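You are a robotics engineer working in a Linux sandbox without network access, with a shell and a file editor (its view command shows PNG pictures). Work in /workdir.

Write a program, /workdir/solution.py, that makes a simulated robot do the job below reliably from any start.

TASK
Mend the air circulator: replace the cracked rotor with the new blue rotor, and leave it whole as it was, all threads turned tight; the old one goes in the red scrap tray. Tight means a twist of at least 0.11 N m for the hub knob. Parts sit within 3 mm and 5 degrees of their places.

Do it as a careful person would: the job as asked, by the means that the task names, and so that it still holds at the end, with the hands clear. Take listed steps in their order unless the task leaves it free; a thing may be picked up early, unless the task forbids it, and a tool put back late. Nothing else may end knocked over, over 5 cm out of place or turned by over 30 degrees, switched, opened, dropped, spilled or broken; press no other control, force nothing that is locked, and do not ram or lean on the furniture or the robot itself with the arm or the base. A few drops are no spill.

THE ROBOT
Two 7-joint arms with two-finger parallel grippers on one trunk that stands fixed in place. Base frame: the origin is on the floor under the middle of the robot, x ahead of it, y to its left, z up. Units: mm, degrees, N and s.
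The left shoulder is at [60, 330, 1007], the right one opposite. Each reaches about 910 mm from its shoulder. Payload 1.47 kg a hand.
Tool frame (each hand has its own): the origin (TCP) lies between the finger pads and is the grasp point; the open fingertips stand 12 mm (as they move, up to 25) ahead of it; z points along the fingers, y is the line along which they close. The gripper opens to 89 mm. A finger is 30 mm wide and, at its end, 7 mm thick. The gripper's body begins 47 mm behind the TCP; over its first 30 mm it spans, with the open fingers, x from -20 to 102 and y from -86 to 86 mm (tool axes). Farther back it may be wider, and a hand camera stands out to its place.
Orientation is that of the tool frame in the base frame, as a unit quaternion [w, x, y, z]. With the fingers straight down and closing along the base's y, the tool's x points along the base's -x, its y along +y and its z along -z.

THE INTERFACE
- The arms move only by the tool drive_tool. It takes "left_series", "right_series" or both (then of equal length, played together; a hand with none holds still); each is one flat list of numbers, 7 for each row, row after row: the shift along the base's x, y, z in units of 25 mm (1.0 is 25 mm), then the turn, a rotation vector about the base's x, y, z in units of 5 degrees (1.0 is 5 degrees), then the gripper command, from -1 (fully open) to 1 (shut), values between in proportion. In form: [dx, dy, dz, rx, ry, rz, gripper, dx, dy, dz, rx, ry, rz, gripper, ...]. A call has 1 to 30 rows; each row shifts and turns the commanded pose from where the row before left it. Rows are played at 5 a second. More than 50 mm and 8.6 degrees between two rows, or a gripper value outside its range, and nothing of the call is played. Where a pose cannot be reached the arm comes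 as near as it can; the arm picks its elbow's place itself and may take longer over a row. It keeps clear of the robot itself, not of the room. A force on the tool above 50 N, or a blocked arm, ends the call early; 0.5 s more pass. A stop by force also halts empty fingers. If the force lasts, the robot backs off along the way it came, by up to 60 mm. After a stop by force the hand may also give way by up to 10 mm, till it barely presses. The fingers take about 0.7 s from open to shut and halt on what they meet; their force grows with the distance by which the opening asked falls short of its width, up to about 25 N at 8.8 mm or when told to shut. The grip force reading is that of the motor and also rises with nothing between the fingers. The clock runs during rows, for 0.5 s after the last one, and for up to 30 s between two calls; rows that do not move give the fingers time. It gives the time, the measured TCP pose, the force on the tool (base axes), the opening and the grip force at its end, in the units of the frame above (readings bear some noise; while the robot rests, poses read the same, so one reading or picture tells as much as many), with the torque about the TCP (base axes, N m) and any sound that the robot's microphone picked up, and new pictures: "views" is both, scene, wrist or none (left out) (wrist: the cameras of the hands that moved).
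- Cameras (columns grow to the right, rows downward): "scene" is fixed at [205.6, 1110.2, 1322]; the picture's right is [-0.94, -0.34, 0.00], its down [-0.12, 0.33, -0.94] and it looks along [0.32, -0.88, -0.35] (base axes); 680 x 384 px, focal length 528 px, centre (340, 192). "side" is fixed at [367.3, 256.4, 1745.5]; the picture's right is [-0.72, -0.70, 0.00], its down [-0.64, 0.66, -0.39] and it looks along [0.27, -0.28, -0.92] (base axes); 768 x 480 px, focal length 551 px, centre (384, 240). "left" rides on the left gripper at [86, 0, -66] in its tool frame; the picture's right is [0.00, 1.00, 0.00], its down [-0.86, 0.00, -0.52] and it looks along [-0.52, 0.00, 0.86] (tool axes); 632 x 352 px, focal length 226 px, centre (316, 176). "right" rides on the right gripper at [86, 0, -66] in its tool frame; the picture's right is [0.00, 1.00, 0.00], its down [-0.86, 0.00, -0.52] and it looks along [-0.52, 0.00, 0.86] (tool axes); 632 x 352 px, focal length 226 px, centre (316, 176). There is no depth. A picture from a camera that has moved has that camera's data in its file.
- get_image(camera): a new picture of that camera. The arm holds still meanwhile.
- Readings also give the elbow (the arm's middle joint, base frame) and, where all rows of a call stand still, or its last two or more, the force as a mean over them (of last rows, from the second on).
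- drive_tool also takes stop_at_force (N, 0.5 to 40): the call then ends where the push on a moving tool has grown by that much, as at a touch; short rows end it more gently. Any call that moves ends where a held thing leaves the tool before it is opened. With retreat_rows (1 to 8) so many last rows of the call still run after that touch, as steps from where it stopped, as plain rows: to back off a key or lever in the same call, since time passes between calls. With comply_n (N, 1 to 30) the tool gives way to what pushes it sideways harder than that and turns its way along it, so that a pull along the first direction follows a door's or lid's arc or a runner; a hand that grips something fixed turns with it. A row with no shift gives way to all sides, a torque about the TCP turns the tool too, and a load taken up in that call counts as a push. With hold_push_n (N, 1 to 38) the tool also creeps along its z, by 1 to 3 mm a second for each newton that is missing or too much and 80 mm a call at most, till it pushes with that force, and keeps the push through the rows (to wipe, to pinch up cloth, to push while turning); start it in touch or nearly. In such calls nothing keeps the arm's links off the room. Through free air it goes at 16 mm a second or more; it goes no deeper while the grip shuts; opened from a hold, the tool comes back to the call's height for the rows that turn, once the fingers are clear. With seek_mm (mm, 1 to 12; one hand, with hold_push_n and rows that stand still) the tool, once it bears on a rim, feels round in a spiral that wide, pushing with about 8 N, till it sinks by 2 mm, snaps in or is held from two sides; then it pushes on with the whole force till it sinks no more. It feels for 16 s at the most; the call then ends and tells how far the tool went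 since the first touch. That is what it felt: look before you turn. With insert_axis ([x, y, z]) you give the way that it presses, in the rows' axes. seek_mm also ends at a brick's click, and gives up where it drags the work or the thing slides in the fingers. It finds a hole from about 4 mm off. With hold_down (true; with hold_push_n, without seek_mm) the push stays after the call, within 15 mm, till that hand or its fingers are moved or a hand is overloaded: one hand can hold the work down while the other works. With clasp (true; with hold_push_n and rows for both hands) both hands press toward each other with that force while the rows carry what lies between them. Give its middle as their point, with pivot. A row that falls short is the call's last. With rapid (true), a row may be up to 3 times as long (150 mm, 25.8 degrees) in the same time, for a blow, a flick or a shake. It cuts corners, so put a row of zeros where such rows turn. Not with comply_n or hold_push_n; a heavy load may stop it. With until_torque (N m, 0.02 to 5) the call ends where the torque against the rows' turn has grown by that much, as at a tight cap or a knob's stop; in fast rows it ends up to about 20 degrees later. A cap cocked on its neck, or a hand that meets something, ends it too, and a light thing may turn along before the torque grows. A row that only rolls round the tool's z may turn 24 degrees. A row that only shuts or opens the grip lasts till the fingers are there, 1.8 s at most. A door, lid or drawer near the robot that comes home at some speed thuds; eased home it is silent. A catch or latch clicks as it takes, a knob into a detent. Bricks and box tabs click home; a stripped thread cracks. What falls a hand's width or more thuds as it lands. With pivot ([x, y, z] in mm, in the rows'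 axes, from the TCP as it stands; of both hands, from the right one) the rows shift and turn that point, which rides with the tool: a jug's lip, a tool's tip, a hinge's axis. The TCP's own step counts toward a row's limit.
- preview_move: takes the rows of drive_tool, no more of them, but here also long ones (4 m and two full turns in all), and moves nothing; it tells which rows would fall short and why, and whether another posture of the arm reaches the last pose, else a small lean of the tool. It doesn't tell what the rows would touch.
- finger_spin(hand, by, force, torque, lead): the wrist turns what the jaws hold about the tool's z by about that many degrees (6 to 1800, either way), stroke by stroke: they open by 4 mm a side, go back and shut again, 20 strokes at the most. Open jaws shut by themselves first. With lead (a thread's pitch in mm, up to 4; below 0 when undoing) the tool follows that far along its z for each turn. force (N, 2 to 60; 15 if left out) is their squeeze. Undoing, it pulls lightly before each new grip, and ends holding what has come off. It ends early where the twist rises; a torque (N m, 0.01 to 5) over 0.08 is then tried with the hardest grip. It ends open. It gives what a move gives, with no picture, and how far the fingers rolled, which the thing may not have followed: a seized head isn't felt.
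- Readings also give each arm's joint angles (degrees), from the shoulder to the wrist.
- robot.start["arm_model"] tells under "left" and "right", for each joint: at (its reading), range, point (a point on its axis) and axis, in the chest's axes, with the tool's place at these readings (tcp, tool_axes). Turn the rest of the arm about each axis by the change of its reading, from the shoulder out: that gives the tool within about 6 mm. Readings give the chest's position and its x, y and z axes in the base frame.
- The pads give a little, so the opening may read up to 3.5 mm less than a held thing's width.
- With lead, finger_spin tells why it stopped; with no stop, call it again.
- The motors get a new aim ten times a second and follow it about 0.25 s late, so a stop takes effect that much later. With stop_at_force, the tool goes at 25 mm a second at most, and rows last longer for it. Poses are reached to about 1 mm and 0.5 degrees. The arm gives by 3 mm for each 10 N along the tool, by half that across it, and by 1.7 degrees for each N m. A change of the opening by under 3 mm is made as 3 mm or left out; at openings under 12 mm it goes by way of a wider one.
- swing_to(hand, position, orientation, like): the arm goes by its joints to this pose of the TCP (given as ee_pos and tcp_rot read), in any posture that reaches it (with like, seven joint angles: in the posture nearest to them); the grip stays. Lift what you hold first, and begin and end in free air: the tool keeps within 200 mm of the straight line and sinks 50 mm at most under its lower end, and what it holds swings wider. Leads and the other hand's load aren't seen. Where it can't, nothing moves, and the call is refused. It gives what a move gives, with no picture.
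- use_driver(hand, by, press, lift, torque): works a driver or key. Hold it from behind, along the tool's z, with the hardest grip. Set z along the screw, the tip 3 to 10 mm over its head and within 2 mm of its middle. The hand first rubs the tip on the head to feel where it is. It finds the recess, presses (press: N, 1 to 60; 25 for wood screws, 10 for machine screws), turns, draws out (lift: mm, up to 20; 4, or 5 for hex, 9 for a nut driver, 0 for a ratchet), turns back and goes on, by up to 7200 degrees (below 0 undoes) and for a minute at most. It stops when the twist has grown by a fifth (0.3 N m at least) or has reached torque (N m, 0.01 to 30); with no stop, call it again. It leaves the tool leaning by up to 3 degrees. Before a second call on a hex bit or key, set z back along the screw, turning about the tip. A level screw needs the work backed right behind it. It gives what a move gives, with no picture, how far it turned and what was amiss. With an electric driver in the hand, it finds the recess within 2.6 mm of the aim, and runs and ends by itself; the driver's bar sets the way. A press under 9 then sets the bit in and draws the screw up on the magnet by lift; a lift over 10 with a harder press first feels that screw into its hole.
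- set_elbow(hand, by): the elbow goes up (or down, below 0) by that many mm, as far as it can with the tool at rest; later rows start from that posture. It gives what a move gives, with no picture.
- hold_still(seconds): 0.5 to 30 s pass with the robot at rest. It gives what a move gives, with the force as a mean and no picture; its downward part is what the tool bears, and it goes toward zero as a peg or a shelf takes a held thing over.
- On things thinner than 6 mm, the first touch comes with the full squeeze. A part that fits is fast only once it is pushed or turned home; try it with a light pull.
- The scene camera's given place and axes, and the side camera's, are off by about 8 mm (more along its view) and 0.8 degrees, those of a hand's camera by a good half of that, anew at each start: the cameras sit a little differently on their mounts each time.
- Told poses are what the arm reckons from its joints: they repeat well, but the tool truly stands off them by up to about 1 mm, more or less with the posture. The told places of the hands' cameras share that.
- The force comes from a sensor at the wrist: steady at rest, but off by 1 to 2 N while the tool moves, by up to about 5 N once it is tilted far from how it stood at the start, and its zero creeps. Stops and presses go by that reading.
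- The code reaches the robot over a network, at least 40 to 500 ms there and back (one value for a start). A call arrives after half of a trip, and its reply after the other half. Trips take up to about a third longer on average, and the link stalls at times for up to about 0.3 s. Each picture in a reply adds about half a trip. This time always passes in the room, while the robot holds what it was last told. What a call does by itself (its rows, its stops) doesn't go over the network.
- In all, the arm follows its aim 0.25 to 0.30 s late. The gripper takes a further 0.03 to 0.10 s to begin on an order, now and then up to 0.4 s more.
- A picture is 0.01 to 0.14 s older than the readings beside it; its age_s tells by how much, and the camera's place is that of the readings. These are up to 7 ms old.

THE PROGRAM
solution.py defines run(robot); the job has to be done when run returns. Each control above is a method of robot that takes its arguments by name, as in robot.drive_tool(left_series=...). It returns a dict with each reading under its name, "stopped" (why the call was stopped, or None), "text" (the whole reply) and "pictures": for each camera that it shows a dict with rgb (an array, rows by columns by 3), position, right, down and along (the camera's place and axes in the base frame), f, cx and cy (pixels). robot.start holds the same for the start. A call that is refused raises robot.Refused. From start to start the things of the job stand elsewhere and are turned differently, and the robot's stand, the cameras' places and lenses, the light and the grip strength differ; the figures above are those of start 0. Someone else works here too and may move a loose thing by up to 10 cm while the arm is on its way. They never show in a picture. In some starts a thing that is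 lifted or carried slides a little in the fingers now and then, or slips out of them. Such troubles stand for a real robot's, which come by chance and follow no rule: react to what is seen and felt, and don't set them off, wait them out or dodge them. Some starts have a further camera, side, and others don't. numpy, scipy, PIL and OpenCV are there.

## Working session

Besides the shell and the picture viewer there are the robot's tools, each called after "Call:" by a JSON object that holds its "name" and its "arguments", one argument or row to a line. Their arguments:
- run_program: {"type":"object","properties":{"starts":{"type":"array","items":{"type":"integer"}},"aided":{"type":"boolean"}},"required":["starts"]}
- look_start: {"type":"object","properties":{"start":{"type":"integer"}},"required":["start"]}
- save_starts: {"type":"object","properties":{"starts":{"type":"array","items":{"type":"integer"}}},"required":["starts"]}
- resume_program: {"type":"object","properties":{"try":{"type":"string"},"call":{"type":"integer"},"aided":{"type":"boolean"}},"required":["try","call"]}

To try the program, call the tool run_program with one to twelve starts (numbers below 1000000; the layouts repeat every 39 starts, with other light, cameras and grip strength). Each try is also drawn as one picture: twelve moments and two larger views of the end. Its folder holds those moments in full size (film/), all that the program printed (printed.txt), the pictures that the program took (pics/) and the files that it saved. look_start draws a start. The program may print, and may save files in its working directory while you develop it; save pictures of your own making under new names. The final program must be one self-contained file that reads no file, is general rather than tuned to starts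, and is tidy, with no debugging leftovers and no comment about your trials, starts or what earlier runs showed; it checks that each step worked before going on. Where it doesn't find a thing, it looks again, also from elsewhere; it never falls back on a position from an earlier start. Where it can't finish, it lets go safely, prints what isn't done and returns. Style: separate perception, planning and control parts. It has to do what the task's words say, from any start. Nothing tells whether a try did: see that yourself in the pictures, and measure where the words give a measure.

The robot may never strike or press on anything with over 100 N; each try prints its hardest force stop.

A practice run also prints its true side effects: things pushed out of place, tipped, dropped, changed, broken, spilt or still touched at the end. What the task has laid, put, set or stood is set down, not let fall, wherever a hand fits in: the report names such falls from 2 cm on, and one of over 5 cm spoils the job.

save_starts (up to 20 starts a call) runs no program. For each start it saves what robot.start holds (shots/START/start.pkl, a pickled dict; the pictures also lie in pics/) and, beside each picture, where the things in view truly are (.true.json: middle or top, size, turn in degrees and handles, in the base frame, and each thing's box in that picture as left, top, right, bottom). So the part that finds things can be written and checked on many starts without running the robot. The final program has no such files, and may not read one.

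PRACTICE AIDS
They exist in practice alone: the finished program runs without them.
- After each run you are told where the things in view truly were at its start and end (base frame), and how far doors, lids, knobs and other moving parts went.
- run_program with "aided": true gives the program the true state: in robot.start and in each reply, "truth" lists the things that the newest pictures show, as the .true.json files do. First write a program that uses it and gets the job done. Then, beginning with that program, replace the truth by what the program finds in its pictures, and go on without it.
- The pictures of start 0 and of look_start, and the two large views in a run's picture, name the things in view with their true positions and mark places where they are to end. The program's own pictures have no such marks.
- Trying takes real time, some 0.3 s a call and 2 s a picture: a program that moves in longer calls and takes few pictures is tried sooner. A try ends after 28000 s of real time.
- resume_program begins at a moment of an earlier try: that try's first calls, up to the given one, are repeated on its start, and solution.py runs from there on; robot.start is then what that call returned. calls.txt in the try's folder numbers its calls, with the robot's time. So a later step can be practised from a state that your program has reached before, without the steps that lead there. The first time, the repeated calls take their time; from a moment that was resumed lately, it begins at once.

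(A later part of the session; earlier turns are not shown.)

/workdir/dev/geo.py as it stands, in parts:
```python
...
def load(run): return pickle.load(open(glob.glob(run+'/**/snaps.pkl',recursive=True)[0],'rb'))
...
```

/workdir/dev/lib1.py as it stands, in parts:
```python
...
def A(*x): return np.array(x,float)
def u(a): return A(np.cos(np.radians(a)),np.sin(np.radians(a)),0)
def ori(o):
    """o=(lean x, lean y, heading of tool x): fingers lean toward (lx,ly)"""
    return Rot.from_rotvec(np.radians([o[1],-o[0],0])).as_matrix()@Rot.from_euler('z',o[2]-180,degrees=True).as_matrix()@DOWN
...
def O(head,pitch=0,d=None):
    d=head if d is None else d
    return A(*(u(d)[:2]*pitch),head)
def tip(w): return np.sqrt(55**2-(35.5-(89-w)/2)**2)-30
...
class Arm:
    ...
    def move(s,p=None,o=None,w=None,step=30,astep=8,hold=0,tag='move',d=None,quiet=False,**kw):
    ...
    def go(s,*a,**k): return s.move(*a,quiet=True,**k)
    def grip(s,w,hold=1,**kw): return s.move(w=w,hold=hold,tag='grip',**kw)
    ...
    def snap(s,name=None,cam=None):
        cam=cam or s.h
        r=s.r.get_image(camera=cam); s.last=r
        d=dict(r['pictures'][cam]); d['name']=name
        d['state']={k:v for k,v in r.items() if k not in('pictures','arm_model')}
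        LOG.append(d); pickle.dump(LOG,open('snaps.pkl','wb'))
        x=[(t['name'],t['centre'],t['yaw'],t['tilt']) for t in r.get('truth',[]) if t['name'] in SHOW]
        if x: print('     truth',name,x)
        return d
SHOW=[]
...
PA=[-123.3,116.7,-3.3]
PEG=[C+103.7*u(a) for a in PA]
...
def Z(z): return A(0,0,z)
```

```bash
cd /workdir; cat > dev/exp1.py <<'E'
def run(robot):
    L=Arm(robot,'left');R=Arm(robot,'right')
    SHOW[:]=['guard peg']
    R.move(d=[0,0,-22],step=2,stop_at_force=3,hold=2)
    R.move(hold=10,hold_push_n=6,seek_mm=4,insert_axis=[0,0,-1]); R.snap('a')
    R.grip(30); R.snap('b'); R.grip(0); R.snap('b')
    R.move(hold=14,hold_push_n=20,comply_n=2,insert_axis=[0,0,-1]); R.snap('d'); R.grip(34); R.go(d=[0,0,40]); R.snap('e')
E
cat dev/lib1.py dev/exp1.py > solution.py
```

```text
(no output)
```

Call:
{"name": "resume_program", "arguments": {
  "try": "runs/014_start0",
  "call": 264,
  "aided": true
}}

```text
start 0: the program ran to its end; ended at 736 s after 12 calls; force stops 0; side effects: none; picture: runs/016_start0/film.png
truly, at the start (base frame, mm): circulator motor middle [685.0, -179.0, 807.0], turned -93.0 degrees; new blue rotor middle [508.0, 117.0, 757.0], turned 53.0 degrees; wire guard middle [685.0, -179.0, 878.0], turned -93.0 degrees; hub knob middle [671.0, -178.0, 873.0], turned -93.0 degrees; guard peg middle [774.0, -184.0, 858.0], turned -93.0 degrees; guard peg middle [624.0, -85.0, 858.0], turned -93.0 degrees; guard peg middle [613.0, -265.0, 858.0], turned -93.0 degrees; cracked rotor middle [671.0, -178.0, 847.0], turned -93.0 degrees; scrap top [715.0, 263.0, 746.0], turned -91.0 degrees
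truly, at the end (base frame, mm): circulator motor middle [685.0, -179.0, 807.0], turned -93.0 degrees; new blue rotor middle [672.0, -178.0, 847.0], turned -3.0 degrees; wire guard middle [685.0, -178.0, 878.0], turned -93.0 degrees; hub knob middle [671.0, -178.0, 873.0], turned -13.0 degrees; guard peg middle [776.0, -184.0, 864.0], turned -97.0 degrees; guard peg middle [625.0, -85.0, 862.0], turned -95.0 degrees; guard peg middle [614.0, -265.0, 858.0], turned -93.0 degrees; cracked rotor middle [694.0, 72.0, 757.0], turned -63.0 degrees; scrap top [715.0, 263.0, 746.0], turned -91.0 degrees; blue job board middle [639.0, -70.0, 743.0], turned -91.0 degrees; circulator leaflet middle [946.0, 7.0, 863.0], turned -93.0 degrees; red scrap tray middle [715.0, 263.0, 758.0], turned -91.0 degrees
r move t 721.5 p [769.0, -183.1, 898.3] o [17.9, -1.2, -3.1] F [0.5, 0.0, 0.3] M [0.02, 0.08, 0.02] w 18.9 24.5 j [16, 42, -4, 73, -2, 47, 17] STOP
    TEXT ['stopped in row 6 (right hand): touch']
r move t 725.1 p [770.5, -183.3, 891.5] o [18.4, -1.4, -3.1] F [0.5, 0.0, 0.7] M [0.03, 0.0, 0.03] w 18.9 25.1 j [16, 42, -5, 73, -2, 46, 18] STOP
    TEXT ['the right tool went since the first touch: [1.3, -0.2, -6.9]', 'stopped in row 11 (right hand): it sank and bears again, or is held from two sides; the commanded pose is now the measured one']
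     truth a [('guard peg', [776.0, -184.0, 864.0], -97.0, 6), ('guard peg', [624.0, -85.0, 862.0], -95.0, 1), ('guard peg', [614.0, -265.0, 858.0], -93.0, 1)]
r grip t 726.8 p [770.5, -183.3, 891.6] o [18.4, -1.4, -3.1] F [0.3, 0.1, -0.3] M [0.01, 0.06, 0.02] w 29.7 0.1 j [16, 42, -5, 73, -2, 46, 18] 
     truth b [('guard peg', [776.0, -184.0, 864.0], -97.0, 5), ('guard peg', [624.0, -85.0, 862.0], -95.0, 1), ('guard peg', [614.0, -265.0, 858.0], -93.0, 1)]
r grip t 728.5 p [770.4, -183.4, 891.5] o [18.4, -1.4, -3.1] F [0.2, 0.0, -0.2] M [0.0, 0.06, 0.02] w 18.9 24.9 j [16, 42, -5, 73, -2, 46, 18] 
     truth b [('guard peg', [776.0, -184.0, 864.0], -97.0, 5), ('guard peg', [624.0, -85.0, 862.0], -95.0, 1), ('guard peg', [614.0, -265.0, 858.0], -93.0, 1)]
r move t 732.5 p [770.8, -183.6, 890.1] o [20.1, -1.1, -3.1] F [-1.6, -0.7, 20.0] M [-0.05, -0.01, 0.01] w 18.9 25.1 j [16, 41, -5, 76, -3, 42, 18] 
     truth d [('guard peg', [777.0, -184.0, 864.0], -97.0, 7), ('guard peg', [625.0, -85.0, 862.0], -95.0, 1), ('guard peg', [614.0, -265.0, 858.0], -93.0, 1)]
r grip t 734.5 p [771.1, -183.3, 889.6] o [20.2, -1.2, -3.3] F [0.2, 0.0, -0.3] M [0.01, 0.05, 0.02] w 33.6 0.1 j [16, 41, -5, 76, -3, 42, 18] 
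     truth e [('guard peg', [776.0, -184.0, 864.0], -97.0, 5), ('guard peg', [625.0, -85.0, 862.0], -95.0, 1), ('guard peg', [614.0, -265.0, 858.0], -93.0, 1)]
```

```bash
cd /workdir; cat > dev/exp1.py <<'E'
def run(robot):
    L=Arm(robot,'left');R=Arm(robot,'right')
    def t(n):
        R.snap(n); print(n,[(x['centre'],x['tilt']) for x in R.last['truth'] if x['name']=='guard peg' and x['centre'][2] not in(858,862)],R.last['right_contact_force'],R.last['right_ee_pos'])
    t('0')
    R.go(d=[0,0,25],step=5); t('25')
    R.go(d=[0,0,132]); t('up')
    o=O(-3.3,18); M=ori(o); tcp=PEG[2]+Z(862.5)+u(PA[2])*3-M[:,2]*tip(19)
    R.go(tcp+Z(60),o); t('over'); R.go(tcp+Z(25)); t('over2'); R.go(tcp+Z(17)+A(0,2.5,0),hold=2); t('over3')
E
cat dev/lib1.py dev/exp1.py > solution.py
```

```text
(no output)
```

Call:
{"name": "resume_program", "arguments": {
  "try": "runs/014_start0",
  "call": 259,
  "aided": true
}}

```text
start 0: the program crashed; ended at 711 s after 1 calls; force stops 0; side effects: wf peg is still touched; picture: runs/017_start0/film.png
truly, at the start (base frame, mm): circulator motor middle [685.0, -179.0, 807.0], turned -93.0 degrees; new blue rotor middle [508.0, 117.0, 757.0], turned 53.0 degrees; wire guard middle [685.0, -179.0, 878.0], turned -93.0 degrees; hub knob middle [671.0, -178.0, 873.0], turned -93.0 degrees; guard peg middle [774.0, -184.0, 858.0], turned -93.0 degrees; guard peg middle [624.0, -85.0, 858.0], turned -93.0 degrees; guard peg middle [613.0, -265.0, 858.0], turned -93.0 degrees; cracked rotor middle [671.0, -178.0, 847.0], turned -93.0 degrees; scrap top [715.0, 263.0, 746.0], turned -91.0 degrees
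truly, at the end (base frame, mm): circulator motor middle [685.0, -179.0, 807.0], turned -93.0 degrees; new blue rotor middle [671.0, -178.0, 847.0], turned -3.0 degrees; wire guard middle [685.0, -179.0, 878.0], turned -94.0 degrees; hub knob middle [671.0, -178.0, 873.0], turned -13.0 degrees; guard peg middle [500.0, -218.0, 760.0], turned -3.0 degrees; guard peg middle [624.0, -85.0, 862.0], turned -95.0 degrees; guard peg middle [614.0, -265.0, 858.0], turned -93.0 degrees; cracked rotor middle [694.0, 72.0, 757.0], turned -63.0 degrees; scrap top [715.0, 263.0, 746.0], turned -91.0 degrees; blue job board middle [639.0, -70.0, 743.0], turned -91.0 degrees; red scrap tray middle [715.0, 263.0, 758.0], turned -91.0 degrees
Traceback (most recent call last):
  File "solution.py", line 81, in run
    t('0')
    ~^^^^^
  File "solution.py", line 80, in t
    R.snap(n); print(n,[(x['centre'],x['tilt']) for x in R.last['truth'] if x['name']=='guard peg' and x['centre'][2] not in(858,862)],R.last['right_contact_force'],R.last['right_ee_pos'])
                                                                                                                                       ~~~~~~^^^^^^^^^^^^^^^^^^^^^^^
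KeyError: 'right_contact_force'
```

```bash
cd /workdir; python3 -c "
import pickle
L=pickle.load(open('runs/016_start0/snaps.pkl','rb')); print({k:v for k,v in L[0]['state'].items() if k!='truth'})"; sed -i "s/,R.last\['right_contact_force'\],R.last\['right_ee_pos'\]//" dev/exp1.py; sed -i "s/r=s.r.get_image(camera=cam); s.last=r/r=s.r.get_image(camera=cam); s.tr=r.get('truth')/" dev/lib1.py; sed -i "s/R.last\['truth'\]/R.tr/" dev/exp1.py;  cat dev/lib1.py dev/exp1.py > solution.py
```

```text
{'stopped': None, 'text': 'taken', 'taken': ''}
```

Call:
{"name": "resume_program", "arguments": {
  "try": "runs/014_start0",
  "call": 258,
  "aided": true
}}

```text
start 0: the program ran to its end; ended at 724 s after 11 calls; force stops 0; side effects: wf peg is still touched; picture: runs/018_start0/film.png
truly, at the start (base frame, mm): circulator motor middle [685.0, -179.0, 807.0], turned -93.0 degrees; new blue rotor middle [508.0, 117.0, 757.0], turned 53.0 degrees; wire guard middle [685.0, -179.0, 878.0], turned -93.0 degrees; hub knob middle [671.0, -178.0, 873.0], turned -93.0 degrees; guard peg middle [774.0, -184.0, 858.0], turned -93.0 degrees; guard peg middle [624.0, -85.0, 858.0], turned -93.0 degrees; guard peg middle [613.0, -265.0, 858.0], turned -93.0 degrees; cracked rotor middle [671.0, -178.0, 847.0], turned -93.0 degrees; scrap top [715.0, 263.0, 746.0], turned -91.0 degrees
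truly, at the end (base frame, mm): circulator motor middle [685.0, -179.0, 807.0], turned -93.0 degrees; new blue rotor middle [671.0, -178.0, 847.0], turned -3.0 degrees; wire guard middle [685.0, -178.0, 878.0], turned -93.0 degrees; hub knob middle [671.0, -178.0, 873.0], turned -13.0 degrees; guard peg middle [776.0, -182.0, 876.0], turned -97.0 degrees; guard peg middle [624.0, -85.0, 862.0], turned -95.0 degrees; guard peg middle [614.0, -265.0, 858.0], turned -93.0 degrees; cracked rotor middle [694.0, 72.0, 757.0], turned -63.0 degrees; scrap top [715.0, 263.0, 746.0], turned -91.0 degrees; blue job board middle [639.0, -70.0, 743.0], turned -91.0 degrees; circulator leaflet middle [946.0, 7.0, 863.0], turned -93.0 degrees; red scrap tray middle [715.0, 263.0, 758.0], turned -91.0 degrees
0 [([500.0, -218.0, 760.0], 0)]
25 [([501.0, -218.0, 786.0], 0)]
up [([501.0, -218.0, 918.0], 0)]
over [([775.0, -185.0, 920.0], 10)]
over2 [([775.0, -185.0, 884.0], 10)]
over3 [([776.0, -182.0, 876.0], 10)]
```

```bash
cd /workdir; cat > dev/lay.py <<'E'
import pickle,numpy as np
T=pickle.load(open('/workdir/dev/T.pkl','rb'))
def u(a): return np.array([np.cos(np.radians(a)),np.sin(np.radians(a))])
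def layout(s):
    t=T[s%39]; a=t['scrap']['yaw']+90; ex,ey=u(a),u(a+90)
    b=np.array(t['blue job board']['centre'][:2]) if 'blue job board' in t else np.array(t['scrap']['top'][:2])-70*ex-335*ey
    c=np.array(t['hub knob']['centre'][:2]); y=t['hub knob']['yaw']+90
    return dict(board=b,byaw=a,fan=c,yaw=y,hold=[b-135*ex+k*ey for k in(-250,-200,-150)],lugs=[c+104*u(y+k) for k in(0,120,240)],new=np.array(t['new blue rotor']['centre'][:2]),tray=np.array(t['scrap']['top'][:2]))
if __name__=='__main__':
  S=np.array([60,-330])
  for s in range(39):
    l=layout(s); n=np.linalg.norm
    print(s,l['board'].round(),'fanrel',(l['fan']-l['board']).round(),int(l['yaw']),'hold-fan',[int(n(h-l['fan'])) for h in l['hold']],'hold-lug',[int(min(n(h-g) for g in l['lugs'])) for h in l['hold']],'reach far',int(n(l['lugs'][0]-S)),'new',int(n(l['new']-S)),'hold',int(n(l['hold'][0]-S)))
E
python3 dev/lay.py
```

```text
0 [639. -71.] fanrel [  32. -107.] -3 hold-fan [221, 192, 174] hold-lug [126, 113, 122] reach far 729 new 632 hold 439
1 [641. -93.] fanrel [ -23. -173.] 37 hold-fan [137, 117, 117] hold-lug [116, 67, 23] reach far 653 new 648 hold 441
2 [700. -60.] fanrel [-49. -87.] 43 hold-fan [184, 142, 106] hold-lug [125, 110, 94] reach far 713 new 711 hold 505
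3 [ 700. -110.] fanrel [-56. -74.] 15 hold-fan [192, 148, 109] hold-lug [91, 58, 57] reach far 705 new 681 hold 505
4 [638. -80.] fanrel [-47. -84.] 52 hold-fan [187, 145, 110] hold-lug [144, 128, 81] reach far 644 new 652 hold 443
5 [ 683. -114.] fanrel [-33. -66.] -22 hold-fan [210, 168, 132] hold-lug [121, 72, 28] reach far 695 new 663 hold 489
6 [497. -58.] fanrel [-13. -98.] 47 hold-fan [194, 159, 132] hold-lug [161, 127, 78] reach far 554 new 567 hold 302
7 [381. -36.] fanrel [ -21. -156.] -43 hold-fan [147, 122, 114] hold-lug [65, 19, 39] reach far 381 new 534 hold 191
8 [700. -10.] fanrel [ -8. -39.] -21 hold-fan [246, 205, 168] hold-lug [152, 106, 64] reach far 768 new 743 hold 509
9 [634. -94.] fanrel [-66. -79.] -17 hold-fan [183, 139, 99] hold-lug [97, 47, 5] reach far 620 new 605 hold 434
10 [644. -81.] fanrel [  -1. -179.] 6 hold-fan [149, 132, 134] hold-lug [90, 113, 90] reach far 691 new 664 hold 453
11 [638. -84.] fanrel [-65. -31.] -9 hold-fan [229, 182, 137] hold-lug [136, 86, 36] reach far 646 new 679 hold 438
12 [586. -15.] fanrel [-43. -83.] -34 hold-fan [190, 149, 114] hold-lug [119, 69, 19] reach far 595 new 647 hold 392
13 [632. -37.] fanrel [ -33. -199.] 13 hold-fan [114, 102, 113] hold-lug [86, 83, 41] reach far 651 new 676 hold 439
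14 [587. -41.] fanrel [-10. -72.] -5 hold-fan [218, 179, 148] hold-lug [114, 79, 68] reach far 654 new 684 hold 389
15 [698. -59.] fanrel [ -55. -195.] -4 hold-fan [97, 80, 91] hold-lug [38, 84, 59] reach far 690 new 710 hold 503
16 [585.  21.] fanrel [ -4. -77.] 30 hold-fan [217, 180, 150] hold-lug [150, 135, 129] reach far 692 new 688 hold 399
17 [700. -60.] fanrel [-46. -70.] -49 hold-fan [200, 157, 119] hold-lug [160, 110, 61] reach far 673 new 711 hold 505
18 [484. -25.] fanrel [ -41. -112.] 49 hold-fan [167, 129, 102] hold-lug [137, 105, 55] reach far 526 new 603 hold 290
19 [633. -46.] fanrel [-61. -25.] -3 hold-fan [235, 189, 144] hold-lug [137, 87, 40] reach far 666 new 672 hold 435
20 [496. -44.] fanrel [  -9. -166.] 3 hold-fan [151, 130, 127] hold-lug [79, 98, 99] reach far 545 new 578 hold 303
21 [ 687. -100.] fanrel [ 11. -54.] -4 hold-fan [243, 205, 174] hold-lug [139, 104, 86] reach far 760 new 638 hold 496
22 [689. -55.] fanrel [  11. -100.] 20 hold-fan [210, 178, 155] hold-lug [139, 131, 133] reach far 767 new 724 hold 490
23 [500. -60.] fanrel [-33. -93.] -41 hold-fan [187, 147, 116] hold-lug [123, 73, 23] reach far 497 new 568 hold 305
24 [631.  -8.] fanrel [ -44. -104.] -38 hold-fan [172, 132, 101] hold-lug [107, 57, 8] reach far 628 new 728 hold 441
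25 [591. -51.] fanrel [-36. -82.] -7 hold-fan [194, 153, 119] hold-lug [92, 49, 36] reach far 625 new 594 hold 401
26 [637. -93.] fanrel [ -49. -101.] -30 hold-fan [172, 131, 98] hold-lug [97, 47, 5] reach far 623 new 641 hold 442
27 [ 650. -110.] fanrel [-77. -74.] -9 hold-fan [185, 138, 95] hold-lug [95, 45, 8] reach far 629 new 641 hold 455
28 [635. -73.] fanrel [-47. -99.] -32 hold-fan [174, 134, 102] hold-lug [99, 49, 1] reach far 624 new 657 hold 435
29 [ 685. -100.] fanrel [ -19. -107.] -25 hold-fan [184, 149, 125] hold-lug [87, 45, 38] reach far 704 new 679 hold 486
30 [ 650. -110.] fanrel [   5. -107.] -26 hold-fan [200, 168, 146] hold-lug [100, 64, 55] reach far 691 new 655 hold 455
31 [700. -60.] fanrel [-17. -86.] 24 hold-fan [202, 164, 134] hold-lug [123, 107, 114] reach far 752 new 711 hold 505
32 [ 695. -100.] fanrel [-36. -43.] -5 hold-fan [229, 185, 145] hold-lug [128, 81, 44] reach far 724 new 683 hold 500
33 [ 695. -102.] fanrel [  11. -107.] -15 hold-fan [204, 173, 152] hold-lug [100, 75, 78] reach far 752 new 696 hold 500
34 [600. -60.] fanrel [ -47. -120.] 13 hold-fan [156, 118, 92] hold-lug [65, 60, 90] reach far 619 new 636 hold 405
35 [630. -42.] fanrel [ 24. -64.] -7 hold-fan [245, 210, 181] hold-lug [142, 111, 98] reach far 728 new 687 hold 432
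36 [638. -15.] fanrel [ -40. -205.] -13 hold-fan [105, 95, 109] hold-lug [39, 84, 78] reach far 645 new 660 hold 447
37 [584. -36.] fanrel [  -8. -103.] 21 hold-fan [194, 159, 135] hold-lug [119, 110, 121] reach far 654 new 697 hold 391
38 [ 696. -119.] fanrel [-15. -43.] 14 hold-fan [239, 197, 160] hold-lug [140, 107, 91] reach far 747 new 672 hold 502
```

```bash
cd /workdir; ls; ls dev runs; cat dev/lib1.py; cat dev/geo.py
```

```text
dev
pics
runs
shots
solution.py
start0
dev:
T.pkl
a.png
b.png
cal0r.npy
crop.py
exp1.py
geo.py
kin.py
lay.py
lib0.py
lib1.py
m1.png
m2.png
mont.py
snapm.py
summ.py
summ2.py
t1.py
t2.py

runs:
003_start0
004_start0
005_start0
006_start0
007_start0
008_start0
009_start0
010_start0
011_start0
012_start0
013_start0
014_start0
015_start0
016_start0
017_start0
018_start0
import numpy as np, pickle, os
from scipy.spatial.transform import Rotation as Rot
def q2R(q): return Rot.from_quat([q[1],q[2],q[3],q[0]]).as_matrix()
def R2q(R):
    x,y,z,w=Rot.from_matrix(R).as_quat(); return [float(w),float(x),float(y),float(z)]
DOWN=np.diag([-1.,1,-1])
def A(*x): return np.array(x,float)
def u(a): return A(np.cos(np.radians(a)),np.sin(np.radians(a)),0)
def ori(o):
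    """o=(lean x, lean y, heading of tool x): fingers lean toward (lx,ly)"""
    return Rot.from_rotvec(np.radians([o[1],-o[0],0])).as_matrix()@Rot.from_euler('z',o[2]-180,degrees=True).as_matrix()@DOWN
def unori(R,near):
    z=R[:,2]; a=np.degrees(np.arccos(np.clip(-z[2],-1,1))); n=np.hypot(z[0],z[1])+1e-12; l=z[:2]/n*a
    x=Rot.from_rotvec(np.radians([l[1],-l[0],0])).as_matrix().T@R[:,0]; hd=np.degrees(np.arctan2(x[1],x[0]))
    return A(l[0],l[1],near+(hd-near+180)%360-180)
def O(head,pitch=0,d=None):
    d=head if d is None else d
    return A(*(u(d)[:2]*pitch),head)
def tip(w): return np.sqrt(55**2-(35.5-(89-w)/2)**2)-30
LOG=[]
class Arm:
    def __init__(s,robot,h):
        s.r=robot; s.h=h; s.last=l=robot.start
        s.g=float(np.clip(1-2*l[h+'_width']/89,-1,1)) if l[h+'_finger_force']<3 else 1.
        s.sync()
    def sync(s):
        j=s.last[s.h+'_joint angles']
        s.p=s.pos(); base=np.degrees(np.arctan2(s.p[1]-(330 if s.h=='left' else -330),s.p[0]-60))
        s.o=unori(s.rot(),base-j[6])
    def pos(s): return np.array(s.last[s.h+'_ee_pos'],float)
    def rot(s): return q2R(s.last[s.h+'_tcp_rot'])
    def say(s,tag):
        l=s.last;h=s.h
        print(h[0],tag,'t',l['time'],'p',l[h+'_ee_pos'],'o',np.round(unori(s.rot(),s.o[2]),1).tolist(),'F',l[h+'_contact_force'],'M',l[h+'_moment'],'w',l[h+'_width'],l[h+'_finger_force'],'j',[int(x) for x in l[h+'_joint angles']],'STOP' if l['stopped'] else '')
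        extra=[x for x in l['text'].split('\n') if not x.startswith(('left_','right_','time','chest','left joints','right joints'))]
        if extra: print('    TEXT',[x.replace("the force on the tool changed by as much as was asked; the commanded pose now lies on the row's line, as far along as the tool got",'touch') for x in extra])
    def move(s,p=None,o=None,w=None,step=30,astep=8,hold=0,tag='move',d=None,quiet=False,**kw):
        if d is not None: p=s.p+np.array(d,float)
        p=s.p if p is None else np.array(p,float); o=s.o if o is None else np.array(o,float)
        if w is not None: s.g=float(np.clip(1-2*w/89,-1,1))
        n=max(1,int(np.ceil(max(np.linalg.norm(p-s.p)/step,np.linalg.norm(o-s.o)/astep))))
        rows=[]
        for i in range(n):
            rv=Rot.from_matrix(ori(s.o+(o-s.o)*(i+1)/n)@ori(s.o+(o-s.o)*i/n).T).as_rotvec(degrees=True)
            rows.append(list((p-s.p)/n/25)+list(rv/5)+[s.g])
        rows+=[[0]*6+[s.g]]*hold
        s.p,s.o=p,o
        for i in range(0,len(rows),30):
            s.last=s.r.drive_tool(**{s.h+'_series':[float(x) for r in rows[i:i+30] for x in r]},**kw)
            if s.last['stopped']: break
        if s.last['stopped'] or 'hold_push_n' in kw or 'comply_n' in kw or 'out of reach' in s.last['text']: s.sync()
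        if not quiet or s.last['stopped'] or 'heard' in s.last['text'] or 'reach' in s.last['text']: s.say(tag)
        return s.last
    def go(s,*a,**k): return s.move(*a,quiet=True,**k)
    def grip(s,w,hold=1,**kw): return s.move(w=w,hold=hold,tag='grip',**kw)
    def call(s,name,**kw):
        s.last=getattr(s.r,name)(**kw)
        if name!='hold_still': s.sync()
        s.say(name); return s.last
    def swing(s,p,o,like):
        return s.call('swing_to',hand=s.h,position=[float(x) for x in p],orientation=R2q(ori(o)),like=like)
    def snap(s,name=None,cam=None):
        cam=cam or s.h
        r=s.r.get_image(camera=cam); s.tr=r.get('truth')
        d=dict(r['pictures'][cam]); d['name']=name
        d['state']={k:v for k,v in r.items() if k not in('pictures','arm_model')}
        LOG.append(d); pickle.dump(LOG,open('snaps.pkl','wb'))
        x=[(t['name'],t['centre'],t['yaw'],t['tilt']) for t in r.get('truth',[]) if t['name'] in SHOW]
        if x: print('     truth',name,x)
        return d
SHOW=[]
C=A(670.9,-178.3,0)
PA=[-123.3,116.7,-3.3]
PEG=[C+103.7*u(a) for a in PA]
HOLD=[A(498.4,-317.9,0),A(499.4,-268.3,0),A(500.5,-218.6,0)]
def Z(z): return A(0,0,z)
import numpy as np, cv2, pickle, glob
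from scipy.spatial.transform import Rotation as Rot
from scipy.optimize import least_squares
from scipy import ndimage as ndi
def q2R(q): return Rot.from_quat([q[1],q[2],q[3],q[0]]).as_matrix()
def load(run): return pickle.load(open(glob.glob(run+'/**/snaps.pkl',recursive=True)[0],'rb'))
class V:
    def __init__(s,d,cal=None):
        s.d=d; s.rgb=d['rgb']; s.f=d['f']; s.c=np.array([d['cx']-.5,d['cy']-.5])
        R=np.array([d['right'],d['down'],d['along']]).T
        u,_,vt=np.linalg.svd(R); s.R0=u@vt; s.p0=np.array(d['position'],float); s.set(np.zeros(6) if cal is None else cal)
        s.im=cv2.GaussianBlur(s.rgb.astype(np.float32),(0,0),0.6)
    def set(s,cal):
        s.p=s.p0+s.R0@cal[:3]; s.R=s.R0@Rot.from_rotvec(np.radians(cal[3:6])).as_matrix(); return s
    def proj(s,X):
        q=(np.asarray(X,float)-s.p)@s.R; return s.c+s.f*q[...,:2]/q[...,2:]
    def ray(s,uv):
        uv=np.asarray(uv,float); q=np.concatenate([(uv-s.c)/s.f,np.ones(uv.shape[:-1]+(1,))],-1); return q@s.R.T
    def hit(s,uv,z):
        r=s.ray(uv); return s.p+r*((z-s.p[2])/r[...,2:])
    def samp(s,uv):
        return np.stack([ndi.map_coordinates(s.im[...,k],[uv[...,1],uv[...,0]],order=1,mode='nearest') for k in range(3)],-1)
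    def ortho(s,c,half,res):
        g=np.arange(-half,half+1e-6,res); X=np.stack(np.broadcast_arrays(c[0]-g[:,None],c[1]-g[None,:],c[2]),-1)
        uv=s.proj(X).astype(np.float32); return cv2.remap(s.rgb,uv[...,0],uv[...,1],cv2.INTER_CUBIC)
def circ(c,r,a): return np.stack([c[0]+r*np.cos(a),c[1]+r*np.sin(a),0*a+c[2]],-1)
def edges(v,c,r,span,n=48):
    a=np.arange(n)*2*np.pi/n; uv=v.proj(circ(c,r,a)); t=v.proj(circ(c,r,a+.01))-uv; t/=np.linalg.norm(t,axis=1,keepdims=True)
    nr=np.stack([t[:,1],-t[:,0]],1); s=np.arange(-span-.5,span+.51,.25)
    P=v.samp(uv[:,None]+s[None,:,None]*nr[:,None]); g=np.linalg.norm(P[:,4:]-P[:,:-4],axis=-1); ss=s[2:-2]
    k=np.clip(g.argmax(1),1,len(ss)-2); i=np.arange(n); y0,y1,y2=g[i,k-1],g[i,k],g[i,k+1]
    off=ss[k]+.25*np.clip(.5*(y0-y2)/(y0-2*y1+y2-1e-9),-1,1)
    return uv+off[:,None]*nr,y1
def cres(v,pts,c,r):
    X=v.hit(pts,c[2]); d=X-c; a=np.arctan2(d[:,1],d[:,0]); uv=v.proj(circ(c,r,a)); t=v.proj(circ(c,r,a+.001))-uv; t/=np.linalg.norm(t,axis=1,keepdims=True)
    e=pts-uv; return e[:,0]*t[:,1]-e[:,1]*t[:,0]
def coarse(v,c,r,rad,step=.5):
    g=np.arange(-rad,rad+.01,step); a=np.arange(32)*np.pi/16
    C=np.stack(np.broadcast_arrays(c[0]+g[:,None],c[1]+g[None,:],c[2]),-1).reshape(-1,1,3)
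    o=circ(np.zeros(3),1,a)
    d=np.linalg.norm(v.samp(v.proj(C+o*(r-.7)))-v.samp(v.proj(C+o*(r+.7))),axis=-1)
    return C[np.sqrt(d).mean(1).argmax(),0]
def fit(v,c,r):
    c=np.array(c,float)
    for span in (2,1.25):
        p,w=edges(v,c,r,span)
        x=least_squares(lambda x:cres(v,p,np.r_[x[:2],c[2]],x[2]),np.r_[c[:2],r],loss='soft_l1',f_scale=.2).x
        c[:2]=x[:2]
    return c,x[2],p
```

```bash
cd /workdir; cat dev/kin.py; cat dev/lay.py; cat dev/t1.py; cat dev/exp1.py
```

```text
import numpy as np,pickle
from scipy.spatial.transform import Rotation as Rot
st=pickle.load(open('/workdir/shots/0/start.pkl','rb'))
def fk(m,q,all=False):
    R=np.eye(3);t=np.zeros(3);pts=[];ax=[]
    for p,a,q0,qi in zip(m['point'],m['axis'],m['at'],q):
        p=np.array(p);a=np.array(a);a=a/np.linalg.norm(a)
        pts.append(R@p+t);ax.append(R@a)
        Ri=Rot.from_rotvec(a*np.radians(qi-q0)).as_matrix()
        t=R@(p-Ri@p)+t;R=R@Ri
    P=R@np.array(m['tcp'])+t+[0,0,1007];RR=R@np.array(m['tool_axes']).T
    return (P,RR,np.array(pts)+[0,0,1007],np.array(ax)) if all else (P,RR)
if __name__=='__main__':
    m=st['arm_model']['right']
    print(fk(m,[111.5, -74.2, -68.8, 117.7, -65.7, 100.5, -125.2],True))
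    print(fk(m,[106.0, -95.1, -76.4, 121.7, -89.2, 75.6, -175.2]))
    for j4 in (-3,10,23,40,80,120,150,170,181):
        q=list(m['at']);q[3]=j4;P,R,pts,ax=fk(m,q,True);print(j4,np.linalg.norm(pts[4]-pts[0]))
    for s in range(0,39,3):
        x=pickle.load(open(f'/workdir/shots/{s}/start.pkl','rb'));print(s,x['right_joint angles'],x['left_joint angles'],x['pictures']['right']['f'],x['pictures']['left']['f'],x['pictures']['right']['rgb'].shape)
import pickle,numpy as np
T=pickle.load(open('/workdir/dev/T.pkl','rb'))
def u(a): return np.array([np.cos(np.radians(a)),np.sin(np.radians(a))])
def layout(s):
    t=T[s%39]; a=t['scrap']['yaw']+90; ex,ey=u(a),u(a+90)
    b=np.array(t['blue job board']['centre'][:2]) if 'blue job board' in t else np.array(t['scrap']['top'][:2])-70*ex-335*ey
    c=np.array(t['hub knob']['centre'][:2]); y=t['hub knob']['yaw']+90
    return dict(board=b,byaw=a,fan=c,yaw=y,hold=[b-135*ex+k*ey for k in(-250,-200,-150)],lugs=[c+104*u(y+k) for k in(0,120,240)],new=np.array(t['new blue rotor']['centre'][:2]),tray=np.array(t['scrap']['top'][:2]))
if __name__=='__main__':
  S=np.array([60,-330])
  for s in range(39):
    l=layout(s); n=np.linalg.norm
    print(s,l['board'].round(),'fanrel',(l['fan']-l['board']).round(),int(l['yaw']),'hold-fan',[int(n(h-l['fan'])) for h in l['hold']],'hold-lug',[int(min(n(h-g) for g in l['lugs'])) for h in l['hold']],'reach far',int(n(l['lugs'][0]-S)),'new',int(n(l['new']-S)),'hold',int(n(l['hold'][0]-S)))
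import sys; sys.path.insert(0,'dev')
from geo import *
np.set_printoptions(precision=2,suppress=True,linewidth=150)
L=load('runs/004_start0'); Vs={d['name']:V(d) for d in L}
v=Vs['hlow']; H=[v.hit(np.array([160+x/2.5,100+(y-600)/2.5]),757.) for x,y in((243,918),(426,920),(608,920))]; print(H)
obs=[]
for nm,v in Vs.items():
    feats=[(i,H[i],10.5) for i in range(3)] if nm[0]=='h' else [(3,np.array([671,-178,907.]),20)] if nm[0]=='f' else []
    for i,c,r in feats:
        if nm=='hlow' and i==2: continue
        c1=coarse(v,c,r,12); c2,r2,p=fit(v,c1,r); e=cres(v,p,c2,r2)
        print(nm,i,c2,round(r2,2),np.round(np.median(abs(e)),2)); obs.append((nm,i,p))
def res(x,parts=False):
    for v in Vs.values(): v.set(x[:6])
    C=[np.r_[x[6+2*i:8+2*i],x[12]] for i in range(3)]+[x[13:16]]; r=[x[16]]*3+[x[17]]
    out=[cres(Vs[nm],p,C[i],r[i]) for nm,i,p in obs]
    return (out,C,r) if parts else np.concatenate(out+[x[:3]/5,x[3:6]/.5])
x0=np.r_[np.zeros(6),np.array(H)[:,:2].ravel(),757,671,-178,907,10.5,20]
s=least_squares(res,x0,loss='soft_l1',f_scale=.3); print(s.x)
out,C,r=res(s.x,True)
for (nm,i,p),e in zip(obs,out):
    c2,r2,p=fit(Vs[nm],C[i],r[i]); print(nm,i,c2-C[i],round(r2,2),np.round(np.median(abs(e)),2))
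np.save('dev/cal0r.npy',s.x[:6])
def run(robot):
    L=Arm(robot,'left');R=Arm(robot,'right')
    def t(n):
        R.snap(n); print(n,[(x['centre'],x['tilt']) for x in R.tr if x['name']=='guard peg' and x['centre'][2] not in(858,862)])
    t('0')
    R.go(d=[0,0,25],step=5); t('25')
    R.go(d=[0,0,132]); t('up')
    o=O(-3.3,18); M=ori(o); tcp=PEG[2]+Z(862.5)+u(PA[2])*3-M[:,2]*tip(19)
    R.go(tcp+Z(60),o); t('over'); R.go(tcp+Z(25)); t('over2'); R.go(tcp+Z(17)+A(0,2.5,0),hold=2); t('over3')
```

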